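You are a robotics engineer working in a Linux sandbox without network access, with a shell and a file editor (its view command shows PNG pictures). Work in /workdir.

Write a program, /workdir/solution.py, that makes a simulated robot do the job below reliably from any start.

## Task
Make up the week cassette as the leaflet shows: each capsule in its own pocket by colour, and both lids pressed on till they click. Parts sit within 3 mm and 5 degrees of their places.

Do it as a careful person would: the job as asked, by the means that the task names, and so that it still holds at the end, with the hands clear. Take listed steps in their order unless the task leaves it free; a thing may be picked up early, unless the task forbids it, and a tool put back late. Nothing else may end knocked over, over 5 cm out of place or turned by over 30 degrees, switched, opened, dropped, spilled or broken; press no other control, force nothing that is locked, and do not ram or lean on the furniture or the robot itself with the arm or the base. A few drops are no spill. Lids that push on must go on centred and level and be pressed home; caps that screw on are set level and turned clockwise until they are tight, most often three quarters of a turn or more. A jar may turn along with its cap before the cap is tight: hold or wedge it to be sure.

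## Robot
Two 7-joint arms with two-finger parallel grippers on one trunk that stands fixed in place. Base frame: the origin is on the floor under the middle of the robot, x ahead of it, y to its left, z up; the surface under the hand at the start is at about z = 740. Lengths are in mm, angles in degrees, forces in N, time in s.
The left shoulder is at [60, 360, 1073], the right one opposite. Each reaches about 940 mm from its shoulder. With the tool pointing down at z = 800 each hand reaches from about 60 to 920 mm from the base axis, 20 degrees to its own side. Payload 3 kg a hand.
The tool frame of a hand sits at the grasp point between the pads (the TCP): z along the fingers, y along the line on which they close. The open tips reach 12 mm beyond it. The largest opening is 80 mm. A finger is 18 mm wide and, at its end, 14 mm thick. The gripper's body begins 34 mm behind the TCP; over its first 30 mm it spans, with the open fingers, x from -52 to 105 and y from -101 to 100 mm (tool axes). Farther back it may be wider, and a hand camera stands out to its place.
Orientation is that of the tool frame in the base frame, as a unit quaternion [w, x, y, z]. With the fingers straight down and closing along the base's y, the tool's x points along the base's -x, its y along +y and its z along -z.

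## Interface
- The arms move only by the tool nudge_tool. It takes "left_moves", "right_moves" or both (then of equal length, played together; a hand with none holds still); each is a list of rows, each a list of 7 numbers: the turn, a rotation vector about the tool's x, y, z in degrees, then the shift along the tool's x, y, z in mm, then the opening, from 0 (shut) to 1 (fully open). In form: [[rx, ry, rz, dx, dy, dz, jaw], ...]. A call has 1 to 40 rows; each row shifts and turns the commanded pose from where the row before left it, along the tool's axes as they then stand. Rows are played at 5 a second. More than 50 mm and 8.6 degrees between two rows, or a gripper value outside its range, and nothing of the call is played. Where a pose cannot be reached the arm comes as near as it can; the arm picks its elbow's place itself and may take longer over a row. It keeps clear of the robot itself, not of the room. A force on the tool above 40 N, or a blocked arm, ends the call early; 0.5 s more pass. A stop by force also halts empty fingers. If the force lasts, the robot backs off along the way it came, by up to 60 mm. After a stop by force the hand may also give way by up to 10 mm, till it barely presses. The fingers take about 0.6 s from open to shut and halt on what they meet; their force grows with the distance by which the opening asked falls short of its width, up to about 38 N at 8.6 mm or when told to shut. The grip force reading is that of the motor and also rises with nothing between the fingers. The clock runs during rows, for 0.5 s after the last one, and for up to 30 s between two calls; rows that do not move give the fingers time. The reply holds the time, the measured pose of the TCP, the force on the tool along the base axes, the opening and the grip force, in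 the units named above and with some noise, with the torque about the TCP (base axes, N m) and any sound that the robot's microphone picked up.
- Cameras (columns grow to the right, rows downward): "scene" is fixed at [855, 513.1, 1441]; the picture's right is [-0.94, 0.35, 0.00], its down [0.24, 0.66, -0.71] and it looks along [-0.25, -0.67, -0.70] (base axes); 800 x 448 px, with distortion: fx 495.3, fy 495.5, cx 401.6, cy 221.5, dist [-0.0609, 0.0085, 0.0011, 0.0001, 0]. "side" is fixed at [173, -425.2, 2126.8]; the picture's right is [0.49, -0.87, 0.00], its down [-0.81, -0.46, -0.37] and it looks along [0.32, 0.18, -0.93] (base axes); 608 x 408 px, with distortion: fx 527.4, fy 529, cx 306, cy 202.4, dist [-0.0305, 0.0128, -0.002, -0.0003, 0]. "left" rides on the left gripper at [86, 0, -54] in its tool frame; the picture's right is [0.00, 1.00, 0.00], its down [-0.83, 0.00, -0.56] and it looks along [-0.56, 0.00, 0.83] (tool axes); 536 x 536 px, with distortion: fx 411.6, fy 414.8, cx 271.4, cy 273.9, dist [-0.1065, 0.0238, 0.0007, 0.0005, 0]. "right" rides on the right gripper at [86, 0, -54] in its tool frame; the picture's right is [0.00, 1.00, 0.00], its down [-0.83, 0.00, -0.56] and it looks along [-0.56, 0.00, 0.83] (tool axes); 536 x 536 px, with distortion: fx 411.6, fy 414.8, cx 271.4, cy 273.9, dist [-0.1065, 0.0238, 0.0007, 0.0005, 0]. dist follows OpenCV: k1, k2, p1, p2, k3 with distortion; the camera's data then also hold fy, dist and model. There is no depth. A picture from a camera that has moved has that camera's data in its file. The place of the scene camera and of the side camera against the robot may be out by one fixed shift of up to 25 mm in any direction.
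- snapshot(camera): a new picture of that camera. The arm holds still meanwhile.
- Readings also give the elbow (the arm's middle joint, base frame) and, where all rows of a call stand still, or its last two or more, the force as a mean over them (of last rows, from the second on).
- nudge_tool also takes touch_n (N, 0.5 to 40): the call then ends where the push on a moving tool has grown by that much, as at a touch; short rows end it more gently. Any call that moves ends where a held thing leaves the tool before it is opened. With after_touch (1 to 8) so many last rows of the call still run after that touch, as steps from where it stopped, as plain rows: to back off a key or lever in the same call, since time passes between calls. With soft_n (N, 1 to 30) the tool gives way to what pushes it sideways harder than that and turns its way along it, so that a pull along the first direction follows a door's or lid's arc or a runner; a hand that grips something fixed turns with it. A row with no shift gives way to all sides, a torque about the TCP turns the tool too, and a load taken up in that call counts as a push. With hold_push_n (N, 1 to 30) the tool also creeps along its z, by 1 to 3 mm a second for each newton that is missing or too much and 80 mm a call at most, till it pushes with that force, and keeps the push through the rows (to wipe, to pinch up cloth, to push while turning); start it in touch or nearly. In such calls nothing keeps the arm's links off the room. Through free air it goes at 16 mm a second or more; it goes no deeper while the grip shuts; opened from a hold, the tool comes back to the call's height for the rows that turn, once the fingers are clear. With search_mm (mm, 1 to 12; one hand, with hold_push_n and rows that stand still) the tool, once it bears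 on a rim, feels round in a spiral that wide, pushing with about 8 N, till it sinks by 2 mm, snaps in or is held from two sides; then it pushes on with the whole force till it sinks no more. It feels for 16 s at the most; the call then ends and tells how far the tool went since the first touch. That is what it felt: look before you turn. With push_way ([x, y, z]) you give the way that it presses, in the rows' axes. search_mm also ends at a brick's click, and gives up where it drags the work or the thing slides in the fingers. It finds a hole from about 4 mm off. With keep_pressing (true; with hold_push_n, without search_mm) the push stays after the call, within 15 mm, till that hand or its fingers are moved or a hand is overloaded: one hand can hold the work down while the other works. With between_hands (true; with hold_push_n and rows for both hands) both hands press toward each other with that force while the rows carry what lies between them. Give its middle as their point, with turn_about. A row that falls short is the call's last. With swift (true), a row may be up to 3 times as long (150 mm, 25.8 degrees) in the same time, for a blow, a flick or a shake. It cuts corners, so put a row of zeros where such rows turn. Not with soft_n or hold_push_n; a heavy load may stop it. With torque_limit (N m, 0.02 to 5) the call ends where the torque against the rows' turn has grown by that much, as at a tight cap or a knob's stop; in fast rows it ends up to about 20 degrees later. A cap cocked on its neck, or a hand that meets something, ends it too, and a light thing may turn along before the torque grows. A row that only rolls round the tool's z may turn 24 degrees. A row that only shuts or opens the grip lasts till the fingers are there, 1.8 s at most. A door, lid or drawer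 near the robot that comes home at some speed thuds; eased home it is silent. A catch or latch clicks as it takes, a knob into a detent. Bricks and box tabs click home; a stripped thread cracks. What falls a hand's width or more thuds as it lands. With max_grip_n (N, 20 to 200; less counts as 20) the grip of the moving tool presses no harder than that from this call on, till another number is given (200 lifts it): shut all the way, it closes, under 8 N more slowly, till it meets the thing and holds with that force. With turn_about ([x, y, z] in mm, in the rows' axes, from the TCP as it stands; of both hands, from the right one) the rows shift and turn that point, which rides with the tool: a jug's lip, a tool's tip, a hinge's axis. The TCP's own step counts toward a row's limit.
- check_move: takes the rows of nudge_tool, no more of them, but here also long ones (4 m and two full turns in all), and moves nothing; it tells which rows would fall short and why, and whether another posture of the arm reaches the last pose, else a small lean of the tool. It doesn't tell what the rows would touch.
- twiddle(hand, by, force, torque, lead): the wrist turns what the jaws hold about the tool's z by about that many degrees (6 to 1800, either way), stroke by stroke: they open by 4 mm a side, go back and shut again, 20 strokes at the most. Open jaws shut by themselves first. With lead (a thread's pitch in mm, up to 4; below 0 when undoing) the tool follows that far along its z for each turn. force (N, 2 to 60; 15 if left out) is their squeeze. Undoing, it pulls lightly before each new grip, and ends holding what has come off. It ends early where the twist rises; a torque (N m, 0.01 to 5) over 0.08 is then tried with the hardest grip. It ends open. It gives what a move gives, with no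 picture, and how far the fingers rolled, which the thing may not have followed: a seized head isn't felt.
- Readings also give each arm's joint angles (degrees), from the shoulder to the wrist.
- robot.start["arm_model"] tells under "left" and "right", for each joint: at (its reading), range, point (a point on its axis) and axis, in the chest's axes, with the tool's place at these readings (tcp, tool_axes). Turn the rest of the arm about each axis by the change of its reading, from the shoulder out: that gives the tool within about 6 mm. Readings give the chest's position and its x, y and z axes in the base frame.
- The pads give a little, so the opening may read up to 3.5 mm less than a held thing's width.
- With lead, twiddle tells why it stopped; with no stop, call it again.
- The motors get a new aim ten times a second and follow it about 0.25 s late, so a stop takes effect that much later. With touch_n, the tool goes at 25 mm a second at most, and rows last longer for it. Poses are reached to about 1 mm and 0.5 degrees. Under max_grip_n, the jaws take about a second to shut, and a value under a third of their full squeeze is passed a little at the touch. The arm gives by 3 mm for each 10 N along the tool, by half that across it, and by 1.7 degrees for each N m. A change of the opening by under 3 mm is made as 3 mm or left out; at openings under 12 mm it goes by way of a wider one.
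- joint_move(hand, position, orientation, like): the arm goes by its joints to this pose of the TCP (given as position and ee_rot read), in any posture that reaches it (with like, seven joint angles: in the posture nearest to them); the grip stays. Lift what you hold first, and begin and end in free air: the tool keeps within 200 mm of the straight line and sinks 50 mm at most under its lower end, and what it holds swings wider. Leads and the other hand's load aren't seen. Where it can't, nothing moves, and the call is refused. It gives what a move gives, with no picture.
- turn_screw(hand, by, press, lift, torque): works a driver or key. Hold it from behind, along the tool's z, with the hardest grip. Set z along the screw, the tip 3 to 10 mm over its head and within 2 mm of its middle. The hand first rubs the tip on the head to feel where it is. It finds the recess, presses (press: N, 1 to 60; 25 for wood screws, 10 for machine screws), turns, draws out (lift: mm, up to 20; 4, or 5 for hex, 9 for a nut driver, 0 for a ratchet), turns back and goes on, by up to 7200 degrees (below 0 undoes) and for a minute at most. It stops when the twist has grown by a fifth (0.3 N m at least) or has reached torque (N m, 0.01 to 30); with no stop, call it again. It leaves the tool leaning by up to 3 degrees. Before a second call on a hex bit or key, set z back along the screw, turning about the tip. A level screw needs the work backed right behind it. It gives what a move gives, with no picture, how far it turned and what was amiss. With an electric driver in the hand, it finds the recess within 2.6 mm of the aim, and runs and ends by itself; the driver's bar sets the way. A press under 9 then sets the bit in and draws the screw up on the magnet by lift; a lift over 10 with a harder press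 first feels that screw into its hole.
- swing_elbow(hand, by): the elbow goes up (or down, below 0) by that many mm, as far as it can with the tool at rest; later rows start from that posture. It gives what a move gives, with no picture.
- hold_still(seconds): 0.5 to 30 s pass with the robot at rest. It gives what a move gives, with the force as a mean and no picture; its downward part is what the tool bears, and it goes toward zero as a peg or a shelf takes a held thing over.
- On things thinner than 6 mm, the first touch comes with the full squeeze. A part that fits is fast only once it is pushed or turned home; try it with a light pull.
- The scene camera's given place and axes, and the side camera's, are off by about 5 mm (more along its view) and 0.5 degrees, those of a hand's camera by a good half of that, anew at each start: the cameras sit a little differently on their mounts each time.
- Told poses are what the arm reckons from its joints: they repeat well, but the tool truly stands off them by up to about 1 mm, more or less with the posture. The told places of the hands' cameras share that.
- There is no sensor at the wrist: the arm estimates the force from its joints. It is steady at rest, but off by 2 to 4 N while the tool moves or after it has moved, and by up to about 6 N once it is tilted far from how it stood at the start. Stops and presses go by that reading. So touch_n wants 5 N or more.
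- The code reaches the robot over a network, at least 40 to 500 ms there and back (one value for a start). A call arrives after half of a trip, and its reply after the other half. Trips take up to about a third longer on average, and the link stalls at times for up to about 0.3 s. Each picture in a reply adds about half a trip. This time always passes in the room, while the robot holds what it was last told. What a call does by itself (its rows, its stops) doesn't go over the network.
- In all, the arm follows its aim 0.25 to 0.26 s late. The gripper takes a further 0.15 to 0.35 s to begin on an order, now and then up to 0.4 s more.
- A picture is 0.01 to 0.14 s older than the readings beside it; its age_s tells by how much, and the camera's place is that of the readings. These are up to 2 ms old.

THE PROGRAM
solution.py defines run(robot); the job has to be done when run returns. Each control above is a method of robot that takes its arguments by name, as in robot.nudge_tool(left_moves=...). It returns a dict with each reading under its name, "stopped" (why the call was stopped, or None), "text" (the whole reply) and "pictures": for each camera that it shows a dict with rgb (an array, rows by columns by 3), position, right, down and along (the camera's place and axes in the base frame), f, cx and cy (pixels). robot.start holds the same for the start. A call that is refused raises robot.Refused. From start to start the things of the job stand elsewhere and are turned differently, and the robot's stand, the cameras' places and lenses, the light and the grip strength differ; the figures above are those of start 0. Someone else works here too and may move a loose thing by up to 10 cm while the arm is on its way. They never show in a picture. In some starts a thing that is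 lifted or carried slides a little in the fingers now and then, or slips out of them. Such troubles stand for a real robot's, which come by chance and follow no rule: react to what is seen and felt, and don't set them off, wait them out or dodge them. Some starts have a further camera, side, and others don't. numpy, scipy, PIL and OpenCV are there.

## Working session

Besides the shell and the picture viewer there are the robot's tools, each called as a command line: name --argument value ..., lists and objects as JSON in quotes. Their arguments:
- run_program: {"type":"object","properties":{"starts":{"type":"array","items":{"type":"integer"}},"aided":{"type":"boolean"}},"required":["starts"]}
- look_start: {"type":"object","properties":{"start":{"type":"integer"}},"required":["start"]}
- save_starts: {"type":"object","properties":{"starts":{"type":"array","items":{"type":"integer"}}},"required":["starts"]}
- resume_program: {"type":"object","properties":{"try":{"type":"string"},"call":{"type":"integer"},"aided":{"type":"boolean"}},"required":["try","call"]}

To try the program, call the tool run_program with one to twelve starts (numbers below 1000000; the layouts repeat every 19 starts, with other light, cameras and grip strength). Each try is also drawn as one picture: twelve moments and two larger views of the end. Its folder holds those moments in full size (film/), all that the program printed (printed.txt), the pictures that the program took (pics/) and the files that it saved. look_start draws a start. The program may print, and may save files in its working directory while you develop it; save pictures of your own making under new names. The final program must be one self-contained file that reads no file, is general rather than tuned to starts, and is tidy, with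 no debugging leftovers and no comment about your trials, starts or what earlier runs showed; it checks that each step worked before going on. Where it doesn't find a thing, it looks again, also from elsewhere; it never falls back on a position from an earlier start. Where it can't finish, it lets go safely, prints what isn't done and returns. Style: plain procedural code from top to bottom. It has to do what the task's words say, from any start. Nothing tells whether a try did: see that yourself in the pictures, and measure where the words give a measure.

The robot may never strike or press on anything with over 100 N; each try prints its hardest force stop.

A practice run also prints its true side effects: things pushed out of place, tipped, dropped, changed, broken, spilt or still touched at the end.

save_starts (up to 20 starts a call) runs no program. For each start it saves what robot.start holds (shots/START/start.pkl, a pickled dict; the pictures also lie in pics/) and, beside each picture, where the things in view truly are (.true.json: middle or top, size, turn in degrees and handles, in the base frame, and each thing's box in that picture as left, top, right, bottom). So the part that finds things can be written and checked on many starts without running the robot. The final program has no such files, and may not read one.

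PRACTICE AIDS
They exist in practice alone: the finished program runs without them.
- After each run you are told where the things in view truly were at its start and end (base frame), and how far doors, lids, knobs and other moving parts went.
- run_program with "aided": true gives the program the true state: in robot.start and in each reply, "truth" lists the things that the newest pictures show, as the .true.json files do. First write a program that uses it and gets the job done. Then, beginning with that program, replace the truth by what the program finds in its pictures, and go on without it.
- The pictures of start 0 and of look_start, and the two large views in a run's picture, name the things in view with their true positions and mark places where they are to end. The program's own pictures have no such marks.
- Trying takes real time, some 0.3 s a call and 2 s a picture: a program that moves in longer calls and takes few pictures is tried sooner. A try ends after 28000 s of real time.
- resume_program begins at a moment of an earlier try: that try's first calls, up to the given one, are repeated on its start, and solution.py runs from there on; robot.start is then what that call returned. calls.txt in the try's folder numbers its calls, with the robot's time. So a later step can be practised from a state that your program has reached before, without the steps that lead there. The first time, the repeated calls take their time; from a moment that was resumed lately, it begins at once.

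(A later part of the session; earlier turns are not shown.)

```bash
cd /workdir; cat src/e_search.py
```

```text
# ---------------------------------------------------------------- searching the table

def plane_points(area, step, z):
    x, y = np.meshgrid(np.arange(area[0], area[1], step), np.arange(area[2], area[3], step))
    return np.stack([x, y, np.full(x.shape, z)], -1)


def edge_field(views, points, faint):
    """The directions of the edges on a plane, as vectors of twice their angle, blended from all views."""
    field, total = np.zeros(points.shape[:2] + (2,), np.float32), np.full(points.shape[:2], 1e-9, np.float32)
    for view in views:
        pixels = project(view, points)
        flat = cv2.GaussianBlur(np.log(sample(view["rgb"], pixels) + 8), (0, 0), 0.6)
        dx, dy = cv2.Sobel(flat, cv2.CV_32F, 1, 0) / 4, cv2.Sobel(flat, cv2.CV_32F, 0, 1) / 4
        xx, yy, xy = (dx * dx).sum(axis=2), (dy * dy).sum(axis=2), (dx * dy).sum(axis=2)
        weight = cv2.erode(sample(view["free"], pixels, cv2.INTER_NEAREST), np.ones((5, 5), np.uint8))
        weight = weight * (200 / np.linalg.norm(points - view["camera"][:3, 3], axis=2)) ** 6
        field += np.dstack([xx - yy, 2 * xy]) * (weight / (xx + yy + faint ** 2))[..., None]
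        total += weight
    return cv2.GaussianBlur(field / total[..., None], (0, 0), 0.7)


def search(views, outline, z, area, step, turn_step, least, faint=0.2):
    """Level poses at height z at which an outline matches the edges in the views, the best first."""
    points = plane_points(area, step, z)
    field = edge_field(views, points, faint)
    edges = outline(1e5 * UP)
    edges = edges[np.abs(edges[:, 2]) < 8]
    half = int(np.linalg.norm(edges[:, :2], axis=1).max() / step) + 2
    best, yaws = np.zeros(field.shape[:2], np.float32), np.zeros(field.shape[:2])
    for yaw in np.arange(0, 180, turn_step):
        cells = np.round(carry(pose(yaw=yaw), edges[:, :3]) / step).astype(int) + half
        doubled = 2 * (np.arctan2(edges[:, 4], edges[:, 3]) + np.radians(yaw + 90))
        score = 0
        for channel, values in enumerate((np.cos(doubled), np.sin(doubled))):
            kernel = np.zeros((2 * half + 1, 2 * half + 1), np.float32)
            np.add.at(kernel, (cells[:, 1], cells[:, 0]), values / len(edges))
            score = score + cv2.filter2D(field[..., channel], -1, kernel, borderType=cv2.BORDER_CONSTANT)
        yaws[score > best] = yaw
        best = np.maximum(best, score)
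    peaks = np.argwhere((best > least) & (best == cv2.dilate(best, np.ones((9, 9), np.uint8))))
    peaks = sorted(map(tuple, peaks), key=lambda cell: -best[cell])
    return [pose(points[cell], yaws[cell]) for cell in peaks]


def colour_at(views, points):
    """The median colour at some points in space, in the view that shows them best; None if none does."""
    for view in sorted(views, key=lambda view: np.linalg.norm(view["camera"][:3, 3] - points.mean(axis=0))):
        pixels = project(view, points)
        seen = is_free(view, pixels)
        if seen.mean() > 0.5:
            return np.median(sample(view["rgb"], pixels[seen][None])[0], axis=0)
    return None


def find_gain(pictures, mount, opening):
    """The factors that take a camera's colour cast out, from the finger pads, which are a neutral grey."""
    pads = grid(-9, np.outer((1, -1), opening / 2 + np.arange(2, 7)).ravel(), np.arange(-6, 5))
    greys = np.array([colour_at([make_view(picture, np.eye(4), mount)], pads) - 4 for picture in pictures])
    return np.median(greys.mean(axis=1, keepdims=True) / greys, axis=0)


def hue_of(colour, least=0.18):
    """The name of the nearest hue, or "grey" where the colour is not that strong."""
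    red, _, blue = np.log(colour / colour[1])
    if np.hypot(red, blue) < least:
        return "grey"
    return min(HUES, key=lambda name: abs(wrap(HUES[name] - np.degrees(np.arctan2(blue, red)))))


def strip_colour(views, frame):
    """Whose colour a strip or a bay at this pose has: the morning's yellow or the evening's blue."""
    colour = colour_at(views, carry(frame, grid(POCKETS[1:] - 11, (-8, 0, 8), 0)))
    hue = None if colour is None else hue_of(colour, 0.1)
    return hue if hue in ROWS else None


def capsule_colour(colour, ground):
    """The name of a capsule's colour; None for a colour that no capsule has."""
    hue = hue_of(colour)
    if hue == "grey":
        return "black" if np.log(colour.mean() / ground.mean()) < -0.25 else "white"
    return None if hue in ROWS else hue


def has_tab(view, strip):
    """Whether the end of a strip that lies toward -x in this frame has the tab; None where it is not seen."""
    top = colour_at([view], carry(strip, grid((-78, -77), np.arange(-12, 13, 3), 0)))
    tab, *flanks = [colour_at([view], carry(strip, grid((-86, -85, -84), y + np.arange(-2, 3), -13))) for y in (0, 13, -13)]
    if any(colour is None for colour in (top, tab, *flanks)):
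        return None
    warmth = [np.log(colour[0] / colour[2]) for colour in (top, tab, np.mean(flanks, axis=0))]
    LOG('tab', np.array(warmth))  #DBG
    return abs(warmth[1] - warmth[0]) < abs(warmth[1] - warmth[2]) or (warmth[1] - warmth[2]) / (warmth[0] - warmth[2]) > 0.4


def find_cassette(views, area, seated):
    def outline(eye):
        return cassette_outline(eye, seated)

    for guess in search(views, cassette_outline, TABLE + CASSETTE_HEIGHT, area, 1.5, 3, 0.2)[:4]:
        bays = [strip_colour(views, guess @ pose((0, y, 0))) for y in ROWS.values()]
        if set(bays) == set(ROWS):
            guess = guess if bays[0] == "morning" else guess @ pose(yaw=180)
            frame, share, _ = fit_outline(views, outline, guess, (5, 5, 1, 0.1, 0.1, 3), (5, 3, 2, 1.5))
            if share > 0.4:
                return frame
    return None


def sunk(frame, half, height):
    """How far the lowest corner of a box lies under the table's top."""
    return TABLE - carry(frame, grid((-half[0], half[0]), (-half[1], half[1]), -height))[:, 2].min()


def fit_resting(views, outline, guess, half, height):
    """Fit a strip or lid that looks like a level guess, be it flat or leaning on something.  Returns merit and pose."""
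    views = [view for view in views if is_free(view, project(view, carry(guess, grid((-40, 0, 40), 0, 0)))).any()]
    best = (0.0, guess)
    for lean in [(roll, tip) for roll in (0, 12, -12, 24, -24) for tip in (0, 5, -5) if views]:
        sight = min((view["camera"][:3, 3] - guess[:3, 3] for view in views), key=np.linalg.norm)
        tipped = guess @ pose(lean=lean)
        for lift in np.array(FLOORS) + sunk(tipped, half, height):
            if abs(lift) < 9 and best[0] < 0.85:
                start = shifted(tipped, sight * lift / sight[2])
                frame, share, _ = fit_outline(views, outline, start, (3, 3, 2, 4, 2, 3), (4, 2, 1.2, 1))
                merit = share - 0.03 * max(0, sunk(frame, half, height) - 1) - np.linalg.norm(lean_of(frame)) / 400
                best = max(best, (merit, frame), key=merit_of)
    return best


def merit_of(fit):
    return fit[0]


def fit_strip(views, guess):
    return fit_resting(views, strip_outline, guess, STRIP, STRIP_HEIGHT)


def find_strip(views, area, name):
    """The pose of a loose strip that stands on its base, on the table or on something; None if it is not seen."""
    best = (0.55, None)
    for floor in (2, 9, 16, 23):
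        guesses = search(views, strip_outline, TABLE + floor + STRIP_HEIGHT, area, 1.5, 3, 0.35)[:20]
        for guess in [guess for guess in guesses if strip_colour(views, guess) == name][:2]:
            if best[0] < 0.8:
                best = max(best, fit_strip(views, guess), key=merit_of)
    LOG('strip', name, round(best[0], 2), end=' ')  #DBG
    return best[1]


def mottling(views, strip):
    """Above zero if this face of a strip shows pockets, below zero if it is plain, zero if it is not seen."""
    marks = []
    for view in views:
        pixels = project(view, carry(strip, grid(np.arange(-66, 67, 2), 8, 0)))
        seen = is_free(view, pixels)
        if unit(carry(inverse(strip), view["camera"][:3, 3]))[2] > 0.2 and seen.mean() > 0.5:
            shade = np.log(sample(view["rgb"], pixels[seen][None])[0].mean(axis=1))
            marks.append(np.mean(np.abs(shade[4:] - shade[:-4])) - 0.05)
    LOG('mottling', np.array(marks), end=' ')  #DBG
    return np.mean(marks) if marks else 0.0


def find_tipped_strip(views, area, name):
    """The pose of a strip that lies on its side; None if it is not seen."""
    def outline(eye):
        return box_outline(eye, 0, STRIP[0], STRIP_HEIGHT / 2, 4, 2 * STRIP[1])

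    for guess in search(views, outline, TABLE + 2 + 2 * STRIP[1], area, 1.5, 3, 0.5)[:8]:
        if strip_colour(views, guess) == name:
            side, share, _ = fit_outline(views, outline, guess, (3, 3, 3, 0.5, 0.5, 3), (4, 2, 1.5))
            LOG('on side', PS(side), round(share, 2), end=' ')  #DBG
            if share > 0.7:
                faces = [side @ pose(yaw=yaw) @ pose((0, STRIP_HEIGHT / 2, -STRIP[1]), 0, (-90, 0)) for yaw in (0, 180)]
                return max(faces, key=lambda face: mottling(views, face))
    return None


def paleness(views, lid):
    """How much paler a lid's handle is than what lies around it, on the side where that is least; -1 if not grey."""
    xs, ys, z = np.arange(-12, 13, 3), np.arange(-3, 4, 1.5), HANDLE_HEIGHT / 2
    rises, tints = [], []
    for view in views:
        eye = carry(inverse(lid), view["camera"][:3, 3])
        x, y = np.abs(eye[:2]) / eye[2] * z + HANDLE + 2.5
        parts = [grid(xs, ys, z), grid(xs, y, z), grid(xs, -y, z), grid(x, ys, z), grid(-x, ys, z)]
        pixels = [project(view, carry(lid, part)) for part in parts]
        if is_free(view, np.vstack(pixels)).all():
            core, *sides = [np.log(sample(view["rgb"], part[None])[0]) for part in pixels]
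            rises.append([core.min(axis=1).mean() - side.min(axis=1).mean() for side in sides])
            tints.append(np.ptp(core, axis=1).mean())
    DBS['tint'] = np.mean(tints) if tints else 9  #DBG
    return np.mean(rises, axis=0).min() if rises and np.mean(tints) < 0.3 else -1.0


def stark(views):
    """The views with their contrast doubled, which brings out the edges of a clear lid."""
    return [dict(view, rgb=view["rgb"] ** 2 / 100) for view in views]


def fit_lid(views, guess):
    """Merit and pose of a lid; a pale handle adds to its merit."""
    merit, lid = fit_resting(stark(views), lid_outline, guess, LID, LID_HEIGHT)
    return merit + min(paleness(views, lid), 0.15), lid


def find_lids(views, area):
    """Merit and pose of all that looks like a lid."""
    lids = []
    for floor in (2, 9, 16, 23):
        for guess in search(views, lid_outline, TABLE + floor + LID_HEIGHT, area, 1.5, 3, 0.2, 0.04)[:60]:
            known = any(merit > 0.9 and box_distance(lid, LID, guess[:3, 3]) < 10 for merit, lid in lids)
            if not known and paleness(views, guess) > 0.02:
                lids.append(fit_lid(views, guess))
    lids.sort(key=merit_of, reverse=True)
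    return [(merit, lid) for index, (merit, lid) in enumerate(lids)
            if merit > 0.45 and all(box_distance(other, LID, lid[:3, 3]) > 10 for _, other in lids[:index])]


def hue_only(views):
    """The views with their shading taken out."""
    return [dict(view, rgb=100 * view["rgb"] / view["rgb"].mean(axis=2, keepdims=True)) for view in views]


def find_mat(views, area):
    views = hue_only(views)
    for guess in search(views, mat_outline, TABLE + RIM_HEIGHT, area, 2.0, 1.5, 0.3, 0.1)[:1]:
        frame, share, _ = fit_outline(views, mat_outline, guess, (5, 5, 0.1, 0.02, 0.02, 2), (8, 4, 2))
        if share > 0.3:
            return frame
    return None


def judge_capsule(view, frame):
    """The colour of the capsule at this pose and how well it stands out from the ground on its weakest side."""
    rim = capsule_outline(carry(inverse(frame), view["camera"][:3, 3]))[:, :3]
    axis = np.clip(rim, -CAPSULE_CORE, CAPSULE_CORE) * (1, 0, 0)
    inner, outer = (project(view, carry(frame, axis + scale * (rim - axis))) for scale in (0.6, 1.5))
    if not is_free(view, outer).all():
        return None, 0.0
    inside, outside = (sample(view["rgb"], pixels[None])[0] for pixels in (inner, outer))
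    colour = np.median(inside, axis=0)
    mottle, contrast = (np.linalg.norm(np.log(part / colour) @ CONTRAST_AXES, axis=1) for part in (inside, outside))
    contrast = contrast.reshape(4, -1)
    sides = np.concatenate([np.median(contrast[:2], axis=1), np.median(contrast[2:, 3:-3], axis=1)])
    clearness = sides.min() - max(0.1, 0.4 * sides.max(), 1.6 * np.median(mottle))
    return capsule_colour(colour, np.median(outside, axis=0)), clearness


def find_capsules(view, area, z):
    """The capsules that one view shows near height z, each with its pose and its colour."""
    found = []
    for guess in search([view], capsule_outline, z, area, 1.0, 15, 0.4)[:40]:
        frame, share, _ = fit_outline([view], capsule_outline, guess, (3, 3, 0.1, 0.01, 0.1, 15), (3, 2, 1.5))
        colour, clearness = judge_capsule(view, frame)
        if share > 0.6 and colour and clearness > 0:
            found.append((-share * clearness, {"pose": frame, "colour": colour}))
    return apart([capsule for _, capsule in sorted(found, key=lambda pair: pair[0])])


def capsule_skew(view, frame):
    """By how much a capsule is turned from this pose: the turn at which the streaks along it line up best."""
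    patch, yaws, sharpness = plane_points((-9, 9.1, -6.5, 6.6), 0.25, 0), np.arange(-15, 15.1, 0.5), []
    for yaw in yaws:
        shade = np.log(sample(view["rgb"], project(view, carry(frame @ pose(yaw=yaw), patch)), cv2.INTER_CUBIC).clip(1))
        steps = shade[2:] - shade[:-2]
        steps /= np.linalg.norm(steps, axis=2, keepdims=True) + 0.15
        sharpness.append(np.sum(steps.mean(axis=1) ** 2))
    return yaws[np.argmax(sharpness)]


def apart(capsules):
    """The capsules without those that overlap an earlier one."""
    kept = []
    for capsule in capsules:
        if all(np.linalg.norm(capsule["pose"][:2, 3] - other["pose"][:2, 3]) > 8.5 for other in kept):
            kept.append(capsule)
    return kept


def find_sheet(first, second):
    """The leaflet's plane, from two views: origin on the table, x to the reader's right, y up the sheet."""
    sift = cv2.SIFT_create(2500)
    found = [sift.detectAndCompute(np.clip(view["rgb"].mean(axis=2), 0, 255).astype(np.uint8), view["free"])
             for view in (first, second)]
    if min(len(keys) for keys, _ in found) < 40:
        return None
    pairs = [a for a, b in cv2.BFMatcher().knnMatch(found[0][1], found[1][1], k=2) if a.distance < 0.8 * b.distance]
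    if len(pairs) < 40:
        return None
    u = rays(first, [found[0][0][pair.queryIdx].pt for pair in pairs])
    v = rays(second, [found[1][0][pair.trainIdx].pt for pair in pairs])
    base, normal = second["camera"][:3, 3] - first["camera"][:3, 3], np.cross(u, v)
    depth = np.sum(np.cross(base, v) * normal, axis=1) / np.maximum(np.sum(normal * normal, axis=1), 1e-9)
    points = first["camera"][:3, 3] + depth[:, None] * u
    points = points[(np.abs(unit(normal) @ base) < 3) & (depth > 100) & (depth < 700) & (points[:, 2] > TABLE + 30)]
    if len(points) < 30:
        return None
    trios = points[np.random.default_rng(0).integers(len(points), size=(300, 3))]
    normals = np.cross(trios[:, 1] - trios[:, 0], trios[:, 2] - trios[:, 0])
    near = np.abs(np.einsum("tpi,ti->tp", points - trios[:, :1], normals)) < 2 * np.linalg.norm(normals, axis=1)[:, None]
    points = points[near[np.argmax(near.sum(axis=1))]]
    if len(points) < 30:
        return None
    middle = points.mean(axis=0)
    facing = np.linalg.svd(points - middle, full_matrices=False)[2][2]
    facing *= np.sign(facing @ (first["camera"][:3, 3] - middle))
    right = unit(np.cross(UP, facing))
    upward = np.cross(facing, right)
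    sheet = pose(middle - upward * (middle[2] - TABLE) / upward[2])
    sheet[:3, :3] = np.column_stack([right, upward, facing])
    return sheet


def read_drawing(views, sheet):
    """The middle of the sheet's foot, and the colours of both rows from the tab on, as its picture from above shows."""
    flat = []
    for view in views:
        camera = inverse(sheet) @ view["camera"]
        camera[:3, 3] /= DRAWING_SCALE
        flat.append(dict(view, camera=camera))
    for guess in search(flat, drawing_outline, 0, (-480, 480, 0, 420), 1.5, 180, 0.5)[:1]:
        plan = {}
        for name, y in ROWS.items():
            row = guess @ pose((0, y, 0))
            ground = colour_at(flat, carry(row, grid(POCKETS[1:] - 11, (-8, 0, 8), 0)))
            colours = [colour_at(flat, carry(row, grid(x + np.arange(-1, 2), np.arange(-8, 9, 2), 0))) for x in POCKETS]
            if strip_colour(flat, row) != name or any(colour is None for colour in colours):
                return None
            plan[name] = [capsule_colour(colour, ground) for colour in colours]
        if all(None not in row for row in plan.values()):
            return sheet @ pose((guess[0, 3] * DRAWING_SCALE - DRAWING_PLACE, 0, 0)), plan
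    return None
```

```bash
cd /workdir; cat src/f_arms.py src/g_survey.py
```

```text
# ---------------------------------------------------------------- arms

def hand_pose(work, hand):
    w, x, y, z = work["reading"][hand + "_ee_rot"]
    frame = pose(work["reading"][hand + "_position"])
    frame[:3, :3] = Rotation.from_quat([x, y, z, w]).as_matrix()
    return frame @ TOOL_AXES


def grip_width(work, hand):
    return work["reading"][hand + "_width"]


def outward(work, hand, frame):
    """The level direction from an arm's shoulder to a place."""
    return unit((frame[:3, 3] - work["shoulder"][hand]) * (1, 1, 0))


def easy_yaw(work, hand, frame):
    """The hand's yaw at which its wrist stands in the middle of its range."""
    x, y, _ = outward(work, hand, frame)
    return np.degrees(np.arctan2(y, x)) - 45 * SIDES[hand]


def sheet_gap(work, frame):
    """How far a hand at this pose keeps from the leaflet."""
    if work["sheet"] is None:
        return np.inf
    hull = carry(inverse(work["sheet"]) @ frame, HAND_HULL)
    return np.min(np.maximum(hull[:, 2], np.abs(hull[:, 0]) - SHEET[0] - 20))


def strain(work, hand, frame):
    """How awkward a pose is for an arm: 0 when easy, infinite when out of reach or too near the leaflet."""
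    wrist = frame[:3, 3] + 207 * frame[:3, 2] - 88 * outward(work, hand, frame)
    stretch = np.linalg.norm(wrist - work["shoulder"][hand])
    twist = abs(wrap(yaw_of(frame) - easy_yaw(work, hand, frame)))
    room = sheet_gap(work, frame)
    if stretch > 712 or room < 8:
        return np.inf
    return (max(0, stretch - 685) / 8 + twist / 200 + max(0, twist - 140) ** 2 / 30 + max(0, 25 - room) / 6
            + np.linalg.norm(lean_of(frame)) / 4)


def leanings(work, hand, frame):
    """Ways to tip the fingers outward, which adds reach and takes the hand back from the leaflet."""
    return [angle * np.cross(outward(work, hand, frame), UP)[:2] for angle in (0, 6, 12, 20)]


def play(work, hand, rows, **options):
    """Play rows of turn and shift, with the fingers as they were last told.  Returns why it stopped, or None."""
    rows = [[*map(float, row), work["opening"][hand] / 80] for row in rows]
    if SLIP(work, hand, rows): return work["reading"]["stopped"] or "slip"  #DBG
    for first in range(0, len(rows), 40):
        work["reading"] = work["robot"].nudge_tool(**{hand + "_moves": rows[first:first + 40]}, **options)
        work["heard"] += work["reading"].get("heard") or ""
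        if work["reading"].get("heard"): LOG('heard', work["reading"]["heard"])  #DBG
        if work["reading"]["stopped"]:
            LOG('stopped', hand, work["reading"]["stopped"].replace("the force on the tool changed by as much as was asked; the commanded pose now lies on the row's line, as far along as the tool got", "touch")[8:], PS(hand_pose(work, hand)))  #DBG
            break
    return work["reading"]["stopped"]


def row_between(first, second):
    step = inverse(first @ TOOL_AXES) @ second @ TOOL_AXES
    return [*Rotation.from_matrix(step[:3, :3]).as_rotvec(degrees=True), *step[:3, 3]]


def move(work, hand, *goals, step=35.0):
    """Go through the poses in straight lines, turning the way that the wrist allows and keeping off the leaflet."""
    here = last = hand_pose(work, hand)
    expected = easy_yaw(work, hand, here) + SIDES[hand] * (work["reading"][hand + "_joint angles"][6] + 45)
    yaw = expected + wrap(yaw_of(here) - expected)
    rows = []
    for goal in goals:
        turn, tip = wrap(yaw_of(goal) - yaw), lean_of(goal) - lean_of(here)
        if abs(turn) > 15:
            turn = easy_yaw(work, hand, goal) + wrap(yaw_of(goal) - easy_yaw(work, hand, goal)) - yaw
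        shift = goal[:3, 3] - here[:3, 3]
        count = int(max(np.linalg.norm(shift) / step, (abs(turn) + np.linalg.norm(tip)) / 8)) + 1
        for part in np.arange(1, count + 1) / count:
            frame = pose(here[:3, 3] + part * shift, yaw + part * turn, lean_of(here) + part * tip)
            if sheet_gap(work, frame) < 7:
                frame = shifted(frame, (7 - sheet_gap(work, frame)) * work["sheet"][:3, 2])
            pieces = int(gap(last, frame)[0] / 48) + 1
            rows += [np.divide(row_between(last, frame), pieces)] * pieces
            last = frame
        rows.append([0] * 6)
        here, yaw = goal, yaw + turn
    stopped = play(work, hand, rows)
    if gap(hand_pose(work, hand), goals[-1])[0] > 4: LOG('off goal', hand, PS(goals[-1]), PS(hand_pose(work, hand)), work["reading"][hand + "_joint angles"])  #DBG
    return not stopped


def settle(work, hand, goal, within):
    """Correct the hand's pose till it is within so many mm of the goal.  Tells whether it came near."""
    for _ in range(4):
        distance, angle = gap(hand_pose(work, hand), goal)
        if distance < within and angle < 0.6 * within:
            return True
        if not move(work, hand, goal):
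            return False
    distance, angle = gap(hand_pose(work, hand), goal)
    LOG('settle', round(distance, 2), round(angle, 2))  #DBG
    return distance < within + 1.5 and angle < within + 0.5


def raised(frame, height):
    return shifted(frame, height * UP)


def rise(work, hand, z):
    """Go straight up to that height, if the hand is lower."""
    here = hand_pose(work, hand)
    return here[2, 3] > z - 2 or move(work, hand, raised(here, z - here[2, 3]), step=15.0)


def is_contorted(work, hand):
    return abs(work["reading"][hand + "_joint angles"][2]) > 45


def travel(work, hand, goal):
    """Take an empty hand to a pose by way of a height at which it passes over everything."""
    if work["busy"] not in (hand, None):
        park(work, work["busy"])
    if is_contorted(work, hand):
        park(work, hand)
    work["busy"] = hand
    rise(work, hand, TABLE + 70)
    if goal[2, 3] < TABLE + 70:
        return move(work, hand, raised(goal, TABLE + 70 - goal[2, 3]), goal)
    return move(work, hand, goal)


def park(work, hand):
    """Take an arm out of the way, and there back to its usual posture if it has drifted from that."""
    place = (540, 520 * SIDES[hand], TABLE + 210)
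    rise(work, hand, TABLE + 130)
    move(work, hand, pose(place))
    work["busy"] = None
    if is_contorted(work, hand):
        LOG('CONTORTED', work["reading"][hand + "_joint angles"])  #DBG
        like = [angle * SIDES[hand] ** (joint + 1) for joint, angle in enumerate(RESTING_JOINTS)]
        work["reading"] = work["robot"].joint_move(hand=hand, position=list(place), orientation=[0, 0, 1, 0], like=like)
        LOG('now', work["reading"][hand + "_joint angles"], work["reading"]["stopped"])  #DBG


def lower(work, hand, depth, careful, force=8, way=-UP):
    """Go down by depth, the last part of it slowly, and stop at a touch.  Tells whether there was one."""
    down = (hand_pose(work, hand) @ TOOL_AXES)[:3, :3].T @ way
    rows = []
    for length, step in ((depth - careful, 4.0), (min(depth, careful), 1.3)):
        count = int(np.ceil(max(length, 0) / step))
        rows += [[0, 0, 0, *(down * length / max(count, 1))]] * count
    return bool(rows) and bool(play(work, hand, rows, touch_n=force))


def feel_down(work, hand, seat, near, force):
    """Lower a held part to where the hand is at the seat pose; where it catches, shift it a little and go on."""
    for x, y in ((0, 0), (1.8, 0), (-3.6, 0), (1.8, 1.3), (0, -2.6)):
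        if x or y:
            play(work, hand, [[0, 0, 0, x, y, 0]])
        lower(work, hand, hand_pose(work, hand)[2, 3] - seat[2, 3] + 3, 15, force)
        LOG('lowered', PS(inverse(seat) @ hand_pose(work, hand)), work["reading"][hand + "_force"], work["reading"].get("heard"))  #DBG
        if hand_pose(work, hand)[2, 3] < seat[2, 3] + near:
            return True
    return False


def set_fingers(work, hand, opening):
    work["opening"][hand] = opening
    play(work, hand, [[0] * 6] * 3, max_grip_n=GRIP_FORCE)
    return grip_width(work, hand)


def look(work, hand, picture=None):
    """A view from a hand's camera, of a new picture unless one is given."""
    picture = picture or work["robot"].snapshot(camera=hand)["pictures"][hand]
    view = make_view(picture, camera_pose(picture) @ inverse(work["told"][hand]), work["mount"][hand], work["gain"][hand])
    KEEP(work, hand, picture, view)  #DBG
    return dict(hiding_fingers(view, grip_width(work, hand)), whole=view["free"])


# ---------------------------------------------------------------- keeping track of the things

def area_around(point, half):
    return (max(point[0] - half, WORK_AREA[0] - 60), point[0] + half, point[1] - half, point[1] + half)


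def overhead(work, hand, point, height, yaw=0.0):
    """A pose from which the camera looks steeply down on a point, drawn in to where the arm reaches."""
    frame = pose((point[0], point[1], TABLE + height), yaw) @ pose(lean=(0, 15))
    for _ in range(60):
        if strain(work, hand, frame) < 8:
            break
        frame = shifted(frame, -10 * outward(work, hand, frame))
    return frame


def look_around(work, hand, point, round_number):
    """Three views of the surroundings of a point; later rounds look from other sides."""
    views = []
    yaw = (0, -50, 50)[round_number % 3]
    for offset in ((-60, 90), (-60, -90), (60, 0)):
        travel(work, hand, overhead(work, hand, carry(pose(point, yaw), (*offset, 0)), 225, yaw))
        views.append(look(work, hand))
    return views


def survey(work, round_number):
    """Views of the whole table; the first ones also tell how each camera sits on its hand."""
    views = []
    shift, yaw = ((0, 0), (35, -25), (-35, 25))[round_number % 3]
    for hand, places in (("left", ((450, 260), (680, 280), (640, 120))),
                         ("right", ((450, -560), (680, -560), (680, -290), (680, -20), (450, -20), (450, -290)))):
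        pictures, mounts = [], []
        work["opening"][hand] = 80
        for x, y in places:
            travel(work, hand, overhead(work, hand, (x, y + shift), 225, yaw))
            play(work, hand, [[0] * 6])
            pictures.append(work["robot"].snapshot(camera=hand)["pictures"][hand])
            mounts.append(inverse(hand_pose(work, hand)) @ camera_pose(pictures[-1]))
        if hand not in work["mount"]:
            told = pose(np.mean([mount[:3, 3] for mount in mounts], axis=0))
            told[:3, :3] = Rotation.from_matrix([mount[:3, :3] for mount in mounts]).mean().as_matrix()
            mount, share = find_mount(pictures, told, grip_width(work, hand))
            LOG('mount', hand, (mount - told)[:3, 3], share)  #DBG
            if share < 0.7:
                continue
            work["told"][hand], work["mount"][hand] = told, mount
            work["gain"][hand] = find_gain(pictures, mount, grip_width(work, hand))
        views += [look(work, hand, picture) for picture in pictures]
    return views


def read_leaflet(work):
    for middle in (-170, -280, -60):
        views = []
        for y in (middle + 60, middle - 60):
            travel(work, "right", pose((690, y, TABLE + 250), lean=(0, -20)))
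            views.append(look(work, "right"))
        sheet = find_sheet(*views)
        found = None if sheet is None else read_drawing(views, sheet)
        if found:
            work["sheet"], work["plan"] = found
            LOG('leaflet', work["sheet"][:2, 3], work["plan"])  #DBG
            return True
    return False


def footprints(work):
    """Pose and half size of the cassette and of the loose strips and lids."""
    things = [(strip, (STRIP[0] + 8, STRIP[1])) for strip in work["strips"].values()]
    things += [(lid, LID) for lid in work["lids"]]
    return things + ([] if work["cassette"] is None else [(work["cassette"], CASSETTE)])


def without_sheet(work, view):
    """The view without the leaflet, whose pictures look like the things themselves."""
    camera = inverse(work["sheet"]) @ view["camera"]
    rows, columns = np.indices(view["free"].shape)
    ways = rays(dict(view, camera=camera), np.dstack([columns, rows]))
    hits = camera[:3, 3] - ways * camera[2, 3] / np.minimum(ways[:, 2:], -1e-6)
    clear = (np.abs(hits[:, 0]) > SHEET[0] + 10) | (hits[:, 1] < 0)
    return dict(view, free=view["free"] * clear.reshape(rows.shape))


def note_parts(work, views):
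    """Take note of the cassette, the mat and the loose strips and lids that these views show."""
    for key, found in (("cassette", find_cassette(views, WORK_AREA, work["seated"])), ("mat", find_mat(views, WORK_AREA))):
        if found is not None:
            work[key] = found
    if work["cassette"] is None:
        return
    for name in [name for name in ROWS if name not in work["seated"]]:
        for finder in (find_strip, find_tipped_strip):
            strip = finder(views, WORK_AREA, name)
            if strip is not None:
                work["strips"][name] = strip
                break
    lids = [(merit - 0.1 * sum(box_distance(doubt, LID, lid[:3, 3]) < 0 for doubt in work["doubts"]), lid)
            for merit, lid in find_lids(views, WORK_AREA)
            if all(gap(work["cassette"] @ seat_of(name), lid)[0] > 15 for name in work["closed"])]
    LOG('lids', *['%.2f' % m + PS(l) for m, l in lids])  #DBG
    work["lids"] = [lid for _, lid in sorted(lids, key=merit_of, reverse=True)[:len(ROWS) - len(work["closed"])]]
    LOG('parts', PS(work["cassette"]), 'mat', PS(work["mat"]), *[k[0] + PS(s) for k, s in work["strips"].items()], *map(PS, work["lids"]))  #DBG


def floor_under(work, point):
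    on_mat = work["mat"] is not None and box_distance(work["mat"], MAT, point) < 0
    return TABLE + MAT_FLOOR * on_mat


def is_gone(view, capsule):
    """Whether a view shows a capsule's place clearly, and no capsule there."""
    point = capsule["pose"][:3, 3]
    ring = point + rectangle(0, 0, 0, 18, 18, 4, 8.0)[:, :3]
    if unit(view["camera"][:3, 3] - point)[2] < 0.77 or not is_free(view, project(view, ring)).all():
        return False
    return fit_outline([view], capsule_outline, capsule["pose"], (3, 3, 0.1, 0.01, 0.1, 8), (5, 3, 1.5))[1] < 0.7


def note_capsules(work, views):
    """Bring the list of loose capsules up to date with what these views show."""
    seen = []
    for view in views:
        eye = view["camera"][:3, 3]
        middle = eye + view["camera"][:3, 2] * (TABLE - eye[2]) / view["camera"][2, 2]
        area = area_around(middle, 0.85 * (eye[2] - TABLE))
        for capsule in find_capsules(view, area, TABLE + 7):
            place = capsule["pose"][:3, 3]
            if all(box_distance(frame, half, place) > 2 for frame, half in footprints(work)):
                place += (place - eye) * (floor_under(work, place) + CAPSULE_RADIUS - place[2]) / (place[2] - eye[2])
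                seen.append((np.linalg.norm(place - eye), capsule))
    older = [old for old in work["capsules"] if not any(is_gone(view, old) for view in views)]
    work["capsules"] = apart([capsule for _, capsule in sorted(seen, key=lambda pair: pair[0])] + older)


def track_cassette(work, views):
    """Refit the cassette where it was last seen.  False if these views don't show it there."""
    def outline(eye):
        return cassette_outline(eye, work["seated"])

    frame, share, shown = fit_outline(views, outline, work["cassette"], (3, 3, 0.7, 0.2, 0.2, 2), (4, 2, 1.2, 1))
    LOG('cassette', PS(frame), round(share, 2), round(shown, 2), TRUE(work, 'cassette', frame))  #DBG
    if share < 0.55 or shown < 0.1:
        return False
    work["cassette"] = level(frame)
    return True


def find_cassette_again(work, hand, held=None):
    """Look for the cassette around its last place; held: the corners of what the hand holds, in its frame."""
    for round_number in range(3):
        views = look_around(work, hand, work["cassette"][:3, 3], round_number)
        if held is not None:
            views = [hiding(view, carry(view["hand"], held)) for view in views]
        frame = find_cassette(views, area_around(work["cassette"][:3, 3], 280), work["seated"])
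        LOG('cassette again', PS(frame))  #DBG
        if frame is not None:
            work["cassette"] = level(frame)
            return True
    return False


def take_stock(work, round_number):
    """Survey the table.  Tells whether all that is still needed was seen."""
    views = survey(work, round_number)
    if len(work["mount"]) < len(SIDES):
        return False
    if work["plan"] is None and not read_leaflet(work):
        return False
    views = [without_sheet(work, view) for view in views]
    note_parts(work, views)
    note_capsules(work, views)
    LOG('capsules', *[c["colour"][0:3] + str(c["pose"][:2, 3].round().astype(int)) for c in work["capsules"]])  #DBG
    wanted = [colour for name in ROWS for index, colour in enumerate(work["plan"][name])
              if (name, index) not in work["filled"]]
    loose = [capsule["colour"] for capsule in work["capsules"]]
    return (work["cassette"] is not None and work["mat"] is not None
            and len(work["strips"]) + len(work["seated"]) == len(work["lids"]) + len(work["closed"]) == len(ROWS)
            and all(loose.count(colour) >= wanted.count(colour) for colour in wanted))
```

```bash
cd /workdir; cat src/h_parts.py src/j_run.py src/z_debug.py
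```

```text
# ---------------------------------------------------------------- strips and lids

def view_part(work, hand, part, fit, yaw):
    """Two close views of a loose strip or lid along the given yaw.  Returns its pose, or None, and the first view."""
    stands = [pose(part[:3, 3], yaw) @ pose((-45, aside, 100)) for aside in (40, -40)]
    travel(work, hand, min(stands, key=lambda stand: strain(work, hand, stand) + gap(stand, hand_pose(work, hand))[0] / 100))
    views = [look(work, hand)]
    merit, part = max((fit(views, raised(level(part), height)) for height in (0, -9, 9)), key=merit_of)
    LOG('part', PS(part), round(merit, 2), TRUE(work, 'strip', part))  #DBG
    if merit > 0.55:
        travel(work, hand, pose(part[:3, 3], yaw) @ pose((-12, 0, 45)))
        views.append(look(work, hand))
        merit, part = fit(views, level(part))
        LOG('part', PS(part), round(merit, 2), TRUE(work, 'strip', part))  #DBG
    return part if merit > 0.7 else None, views[0]


def easiest(work, hand, frame):
    """Of a pose and the same turned by half a turn, the one that suits the arm better."""
    return min((frame, frame @ pose(yaw=180)), key=lambda option: strain(work, hand, raised(option, 15)))


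def holds(work, hand, width):
    return work["opening"][hand] == 0 and abs(grip_width(work, hand) - width) < 3


def grasp_part(work, hand, part, grip, width, opening):
    """Close the fingers at the grip pose on a strip or lid of that width.  Returns its pose in the hand, or None."""
    grasp = part @ grip
    above = grasp @ pose(22 * UP)
    set_fingers(work, hand, opening)
    if not move(work, hand, above) or not settle(work, hand, above, 0.6):
        return None
    lower(work, hand, (inverse(grasp) @ hand_pose(work, hand))[2, 3], 5, way=-grasp[:3, 2])
    error = inverse(grasp) @ hand_pose(work, hand)
    LOG('grasp', PS(error))  #DBG
    if error[2, 3] < 4:
        set_fingers(work, hand, 0)
    if not holds(work, hand, width):
        LOG('width', grip_width(work, hand))  #DBG
        set_fingers(work, hand, opening)
        return None
    return inverse(grip @ pose(error[:3, 3] * (1, 0, 1), 0, (0, lean_of(error)[1])))


def fit_held(view, outline, held):
    """The pose in the hand of the strip or lid that it holds: as before, unless it has clearly slid."""
    views = stark([from_hand(view)])
    _, before, _ = fit_outline(views, outline, held, (0.05,) * 6, (1, 0.8))
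    starts = [pose((x, 0, z), 0, (0, tip)) @ held for tip in (0, 4, -4, 8, -8, 14, -14) for x, z in ((0, 0), (4, -2), (-4, -2))]
    frame, share, _ = best_fit(views, outline, starts[:1] if before > 0.75 else starts, (2, 0.5, 2, 1, 3, 1), (4, 2, 1, 0.8))
    LOG('held', PS(held), round(before, 2), PS(frame), round(share, 2))  #DBG
    return frame if share > max(0.6, before + 0.15) else held


def put_back(work, hand, part, held, opening):
    """Set what the hand still holds down where it was taken from."""
    grasp = part @ inverse(held)
    if grip_width(work, hand) > 3:
        rise(work, hand, TABLE + 65)
        move(work, hand, raised(grasp, max(TABLE + 65 - grasp[2, 3], 10)))
        lower(work, hand, hand_pose(work, hand)[2, 3] - grasp[2, 3] + 1, 10)
    set_fingers(work, hand, opening)
    rise(work, hand, TABLE + 70)


def way_in(work, hand, goal):
    """A way to a pose over a bay by an end of the cassette, since a part that slips over its side turns over."""
    here = hand_pose(work, hand)
    (x, y, z), (_, side, _) = carry(inverse(work["cassette"]), [goal[:3, 3], here[:3, 3]])
    if gap(here, goal)[0] < 70:
        return []
    options = []
    for end in (x + 125, x - 125):
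        corners = carry(work["cassette"], [(end, np.clip(side, -95, 95), z), (end, y, z)])
        way = [shifted(goal, corner - goal[:3, 3]) for corner in corners]
        crowding = max(0, 120 - carry(inverse(work["sheet"]), corners)[:, 2].min())
        options.append((gap(here, way[0])[0] + 30 * crowding + sum(min(40 * strain(work, hand, frame), 500) for frame in way), way))
    return min(options, key=lambda option: option[0])[1]


def carry_over(work, hand, target, held, height, width, outline, body):
    """Carry a held strip or lid low over the table till it hangs at that height over its place.

    target is that place in the frame of the cassette, and body the corners of what the held thing hides.
    Returns its pose in the hand and the last view, or None if the thing or the cassette got lost.
    """
    for attempt in range(3):
        views = []
        goal = raised(work["cassette"] @ target, height) @ inverse(held)
        rise(work, hand, goal[2, 3])
        here = hand_pose(work, hand)
        way = [pose(here[:3, 3], yaw_of(here), lean_of(goal))] + way_in(work, hand, goal)
        for back in (55, 10):
            if not move(work, hand, *way, goal @ pose((-back, 0, 0))) or not holds(work, hand, width):
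                return None
            view, way = look(work, hand), []
            held = fit_held(view, outline, held)
            views.append(hiding(view, carry(view["hand"] @ held, body)))
        if track_cassette(work, views):
            return held, views[-1]
        if not find_cassette_again(work, hand, carry(held, body)):
            break
    return None


def strip_sits(work, hand, name):
    """Look whether a strip lies down in its bay."""
    seat = work["cassette"] @ seat_of(name)
    travel(work, hand, easiest(work, hand, seat @ pose((0, 0, 76), 90)))
    views = [look(work, hand)]
    work["seated"].add(name)
    if track_cassette(work, views):
        seat = work["cassette"] @ seat_of(name)
        strip, share, _ = fit_outline(views, strip_outline, seat, (3, 3, 4, 0.05, 3, 2), (4, 2, 1.2, 1))
        distance, angle = gap(seat, strip)
        LOG('sits', PS(inverse(seat) @ strip), round(share, 2))  #DBG
        if share > 0.6 and distance < 2.5 and angle < 1.5 and strip_colour(views, strip) == name:
            return True
    work["seated"].remove(name)
    return False


def lower_strip(work, hand, name, held):
    """Carry the held strip to its bay and lower it in.  Tells whether it went down to the bay's floor."""
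    body = grid((-90, 82), (-20.5, 20.5), (0.5, -STRIP_HEIGHT))
    for attempt in range(3):
        arrival = carry_over(work, hand, seat_of(name), held, 23, 2 * STRIP[1], strip_outline, body)
        if arrival is None:
            break
        held, _ = arrival
        seat = work["cassette"] @ seat_of(name) @ inverse(held)
        if (move(work, hand, raised(seat, 23), raised(seat, 12)) and settle(work, hand, raised(seat, 12), 0.45)
                and holds(work, hand, 2 * STRIP[1]) and feel_down(work, hand, seat, 2.5, 7)):
            return True
    return False


def plan_strip_grip(work, hand, name, strip):
    """Where on a strip the hand has room for its fingers and gets to the bay with ease, in the strip's frame."""
    options = []
    for yaw in (0, 180):
        for x in (0, 15, -15, 30, -30, 45, -45):
            grip = pose((x, 0, 4.5), yaw)
            soles = carry(strip @ grip, finger_soles(2 * STRIP[1] + 4, 43))
            lift = np.clip(np.max(ground_height(work, soles, None, 0.7) + 1 - soles[:, 2]), 0, 5)
            cost = strain(work, hand, strip @ grip) + strain(work, hand, work["cassette"] @ seat_of(name) @ grip)
            options.append((min(cost, 100) + abs(x) / 10 + 4 * lift, raised(grip, lift)))
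    return min(options, key=lambda option: option[0])[1]


def tip_upright(work, hand, strip):
    """Push a strip that lies on its side over onto its base."""
    x, y, _ = -strip[:3, 2]
    side = pose(strip[:3, 3] + STRIP[1] * UP, np.degrees(np.arctan2(y, x)))
    set_fingers(work, hand, 0)
    travel(work, hand, side @ pose((-16, 0, 40)))
    if not lower(work, hand, 47 - FINGER_TIP, 5):
        play(work, hand, [[0, 0, 0, -2, 0, 0]] * 17, touch_n=12)
    rise(work, hand, TABLE + 90)


def move_strip(work, hand, name, strip):
    """Take a strip from about this pose to its bay.  Tells whether it lies there."""
    if strip[2, 2] < 0.6:
        tip_upright(work, hand, strip)
        return False
    work["opening"][hand] = 60
    strip = easiest(work, hand, strip)
    strip, view = view_part(work, hand, strip, fit_strip, yaw_of(strip))
    tab = None if strip is None or strip_colour([view], strip) != name else has_tab(view, strip)
    if tab is None:
        return False
    strip = strip if tab else strip @ pose(yaw=180)
    grip = plan_strip_grip(work, hand, name, strip)
    if abs(wrap(yaw_of(strip @ grip) - yaw_of(view["hand"]))) > 90:
        strip, _ = view_part(work, hand, strip, fit_strip, yaw_of(strip @ grip))
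    held = None if strip is None else grasp_part(work, hand, strip, grip, 2 * STRIP[1], 43)
    if held is None:
        return False
    if not lower_strip(work, hand, name, held):
        put_back(work, hand, strip, held, 43)
        return False
    set_fingers(work, hand, 43)
    return strip_sits(work, hand, name)


def seat_strip(work, name):
    """Go on till a strip lies in its bay; after each mishap the whole table is looked over anew."""
    for attempt in range(8):
        strip = work["strips"].pop(name, None)
        if strip is not None:
            hand = min(SIDES, key=lambda hand: min(100, strain(work, hand, easiest(work, hand, strip))) + SIDES[hand] * 5)
            if move_strip(work, hand, name, strip):
                return True
        LOG('MISHAP')  #DBG
        take_stock(work, attempt)
    return False


def press_lid(work, hand, name, held):
    """Set the held lid on its strip and press.  Returns "clicked", "on" if it went on without a click, or None."""
    handle = grid((-18, 18), (-7, 7), (0, HANDLE_HEIGHT))
    target = min((seat_of(name) @ pose((0, 0, LID_SEAT), yaw) for yaw in (0, 180)),
                 key=lambda target: strain(work, hand, work["cassette"] @ target @ inverse(held)))
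    outcome = None
    if rise(work, hand, TABLE + 65):
        held = fit_held(look(work, hand), lid_outline, held)
    for attempt in range(3):
        arrival = carry_over(work, hand, target, held, 24, 12, lid_outline, handle)
        if arrival is None:
            return None
        held, view = arrival
        strip, share, _ = fit_outline([view], strip_outline, work["cassette"] @ seat_of(name),
                                      (0.7, 0.7, 0.3, 0.1, 0.1, 0.5), (1.2, 1, 0.8))
        LOG('strip under lid', PS(inverse(work["cassette"] @ seat_of(name)) @ strip), round(share, 2))  #DBG
        seat = level(strip) @ inverse(seat_of(name)) @ target @ inverse(held)
        work["heard"] = ""
        on = (move(work, hand, raised(seat, 24), raised(seat, 10)) and settle(work, hand, raised(seat, 10), 0.4)
              and holds(work, hand, 12) and feel_down(work, hand, seat, 3.8, 7))
        outcome = "on" if on else None
        for force in (18, 28, 37) if on else ():
            if not has_clicked(work):
                lower(work, hand, hand_pose(work, hand)[2, 3] - seat[2, 3] + 2 + 0.7 * force, 50, force)
                LOG('pressed', force, PS(inverse(seat) @ hand_pose(work, hand)), work["reading"][hand + "_force"])  #DBG
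        if has_clicked(work):
            return "clicked"
    return outcome


def has_clicked(work):
    return "snap" in work["heard"] or "click" in work["heard"]


def move_lid(work, name):
    """Take the handiest loose lid to a strip.  Returns what press_lid does."""
    def cost(option):
        hand, index = option
        lid = work["lids"][index]
        return min(100, strain(work, hand, easiest(work, hand, lid))) + SIDES[hand] * 5 - lid[2, 3] / 2 + lid[0, 3] / 100

    hand, index = min(((hand, index) for hand in SIDES for index in range(len(work["lids"]))), key=cost)
    work["opening"][hand] = 44
    guess = easiest(work, hand, work["lids"].pop(index))
    lid, _ = view_part(work, hand, guess, fit_lid, yaw_of(guess))
    grip = pose((-np.clip(work["mount"][hand][0, 3] + LID[0] + 4, 0, 6), 0, FINGER_TIP + 2.5))
    held = None if lid is None else grasp_part(work, hand, lid, grip, 12, 24)
    if held is None:
        work["doubts"].append(guess)
        return None
    outcome = press_lid(work, hand, name, held)
    if outcome:
        set_fingers(work, hand, 24)
        rise(work, hand, TABLE + 90)
    else:
        put_back(work, hand, lid, held, 24)
    return outcome


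def close_strip(work, name):
    """Go on till a lid is on a strip.  Tells whether it clicked."""
    for attempt in range(8):
        outcome = move_lid(work, name) if work["lids"] else None
        if outcome:
            work["closed"].add(name)
            return outcome == "clicked"
        LOG('MISHAP')  #DBG
        take_stock(work, attempt)
    return False

# ---------------------------------------------------------------- the job

def make_up(work):
    """Do the leaflet's steps in their order.  Returns what is left undone."""
    for round_number in range(3):
        if take_stock(work, round_number):
            break
    if work["plan"] is None or work["cassette"] is None or work["mat"] is None:
        return ["anything: the leaflet, the cassette or the mat was not found"]
    for name in ROWS:
        LOG('=== strip', name, work["reading"]["time_s"])  #DBG
        if not seat_strip(work, name):
            return [f"the {name} strip and all steps after it"]
    pockets = [(name, index) for name in ROWS for index in range(len(POCKETS))]
    for _ in range(2):
        for name, index in pockets:
            LOG('=== pocket', name, index, work["reading"]["time_s"])  #DBG
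            fill_pocket(work, name, index)
        check_pockets(work)
        if len(work["filled"]) == len(pockets):
            break
    undone = [f"{name} pocket {index + 1}" for name, index in pockets
              if work["filled"].get((name, index)) != work["plan"][name][index]]
    if undone:
        return undone + ["the lids"]
    LOG('=== lids', work["reading"]["time_s"])  #DBG
    undone = [f"the {name} lid" for name in ROWS if not close_strip(work, name)]
    FINAL(work)  #DBG
    return undone


def run(robot):
    start = robot.start
    chest = np.array(start["chest position"])
    work = {"robot": robot, "reading": start, "busy": None, "opening": dict.fromkeys(SIDES, 80.0),
            "shoulder": {hand: chest + start["arm_model"][hand]["point"][0] for hand in SIDES},
            "told": {}, "mount": {}, "gain": {}, "sheet": None, "plan": None, "cassette": None, "mat": None,
            "strips": {}, "lids": [], "capsules": [], "misses": [], "doubts": [], "heard": "",
            "seated": set(), "filled": {}, "closed": set()}
    HOOK(work)  #DBG
    try:
        park(work, "right")
        undone = make_up(work)
    except robot.Refused as refusal:
        undone = [f"the rest, after a refused move ({refusal})"]
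    for hand in SIDES:
        if work["opening"][hand] == 0 and grip_width(work, hand) > 3:
            lower(work, hand, hand_pose(work, hand)[2, 3] - TABLE - FINGER_TIP, 30)
            let_go(work, hand)
        park(work, hand)
    print("Not done: " + ", ".join(undone) if undone else "The cassette is made up and both lids have clicked.")
import pickle  #DBG
np.set_printoptions(suppress=True, precision=2, linewidth=170)  #DBG
DBS = {'n': 0, 'truth': []}  #DBG
def LOG(*a, end='\n'): print(*a, end=end, file=open('log.txt', 'a'))  #DBG
def PS(T): return 'None' if T is None else '(%.1f %.1f %.1f y%.1f l%.1f,%.1f)' % (*T[:3, 3], yaw_of(T), *lean_of(T))  #DBG
def HOOK(work):  #DBG
    robot = work['robot']; snap = robot.snapshot  #DBG
    def snapshot(**k):  #DBG
        r = snap(**k); DBS['truth'] = r.get('truth') or []; return r  #DBG
    import types; work['robot'] = types.SimpleNamespace(snapshot=snapshot, nudge_tool=robot.nudge_tool, Refused=robot.Refused, start=robot.start, joint_move=robot.joint_move)  #DBG
def TRUE(work, name, T):  #DBG
    c = [t for t in DBS['truth'] if name in t['name']]  #DBG
    if not c: return ''  #DBG
    t = min(c, key=lambda t: np.linalg.norm(np.array(t['centre'][:2]) - T[:2, 3]))  #DBG
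    return 'T[%d %d %d y%d t%d]' % (*t['centre'], t['yaw'], t['tilt'])  #DBG
def KEEP(work, hand, picture, view):  #DBG
    DBS['n'] += 1; LOG('   #%d' % DBS['n'], end=' '); DBS['j'] = work['reading'][hand + '_joint angles']  #DBG
    state = {k: work[k] for k in ('cassette', 'mat', 'strips', 'lids', 'seated', 'sheet', 'mount', 'told', 'filled', 'capsules', 'closed', 'opening', 'misses', 'doubts', 'plan', 'gain')}  #DBG
    with open('views.pkl', 'ab') as f: pickle.dump(dict(n=DBS['n'], joints=DBS['j'], hand=hand, H=view['hand'], width=grip_width(work, hand), truth=DBS['truth'], state=state, pic={k: v for k, v in picture.items() if k != 'rgb'}, png=cv2.imencode('.png', np.asarray(picture['rgb']))[1]), f)  #DBG
def REL(work, pocket):  #DBG
    c = [t for t in DBS['truth'] if 'capsule' in t['name'] and np.linalg.norm(np.array(t['centre'][:2]) - pocket[:2, 3]) < 11]; k = [t for t in DBS['truth'] if 'cassette' in t['name']]  #DBG
    if not c or not k: return 'R[]'  #DBG
    p = carry(inverse(pocket), c[0]['centre']); return 'R[%.1f %.1f z%d yaw %d]' % (p[0], p[1], c[0]['centre'][2], wrap(c[0]['yaw'] - k[0]['yaw'] - 90, 180))  #DBG
def FINAL(work):  #DBG
    for name in ROWS:  #DBG
        seat = work["cassette"] @ seat_of(name); work["opening"]["right"] = 80  #DBG
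        travel(work, "right", easiest(work, "right", seat @ pose((0, 0, 76), 90))); v = look(work, "right")  #DBG
        f, share, _ = fit_outline([v], lid_outline, raised(seat, LID_SEAT), (2, 2, 3, 1, 3, 2), (3, 2, 1)); LOG('final lid', name, PS(inverse(seat) @ f), round(share, 2))  #DBG
SLIPS = dict(strip=0, lid=0, capsule=0)  #DBG
def SLIP(work, hand, rows):  #DBG
    w = grip_width(work, hand); kind = 'strip' if 35 < w < 40 else 'lid' if 10.5 < w < 13 else 'capsule' if 7 < w < 10 else None  #DBG
    length = sum(np.linalg.norm(r[3:6]) for r in rows)  #DBG
    rng = DBS.setdefault('rng', np.random.default_rng(int(abs(work['robot'].start['left_position'][0]) * 10)))  #DBG
    if work['opening'][hand] or not kind or length < 35 or rng.random() >= SLIPS[kind] or DBS.get(kind, 0) >= SLIPS.get('most', 2): return False  #DBG
    DBS[kind] = DBS.get(kind, 0) + 1; k = min(int(rng.integers(max(1, len(rows) - 3), len(rows) + 2) if rng.random() < .5 else rng.integers(1, len(rows) + 1)), 36)  #DBG
    rows = (rows + [[0] * 7] * 4)[:k + 3]; rows = [r[:6] + [(w + 6) / 80 if i >= k - 2 else 0] for i, r in enumerate(rows)]  #DBG
    work['robot'].nudge_tool(**{hand + '_moves': rows}); work['reading'] = work['robot'].nudge_tool(**{hand + '_moves': [[0] * 7] * 3})  #DBG
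    LOG('FAKE SLIP', kind, PS(hand_pose(work, hand)), grip_width(work, hand)); return True  #DBG
```

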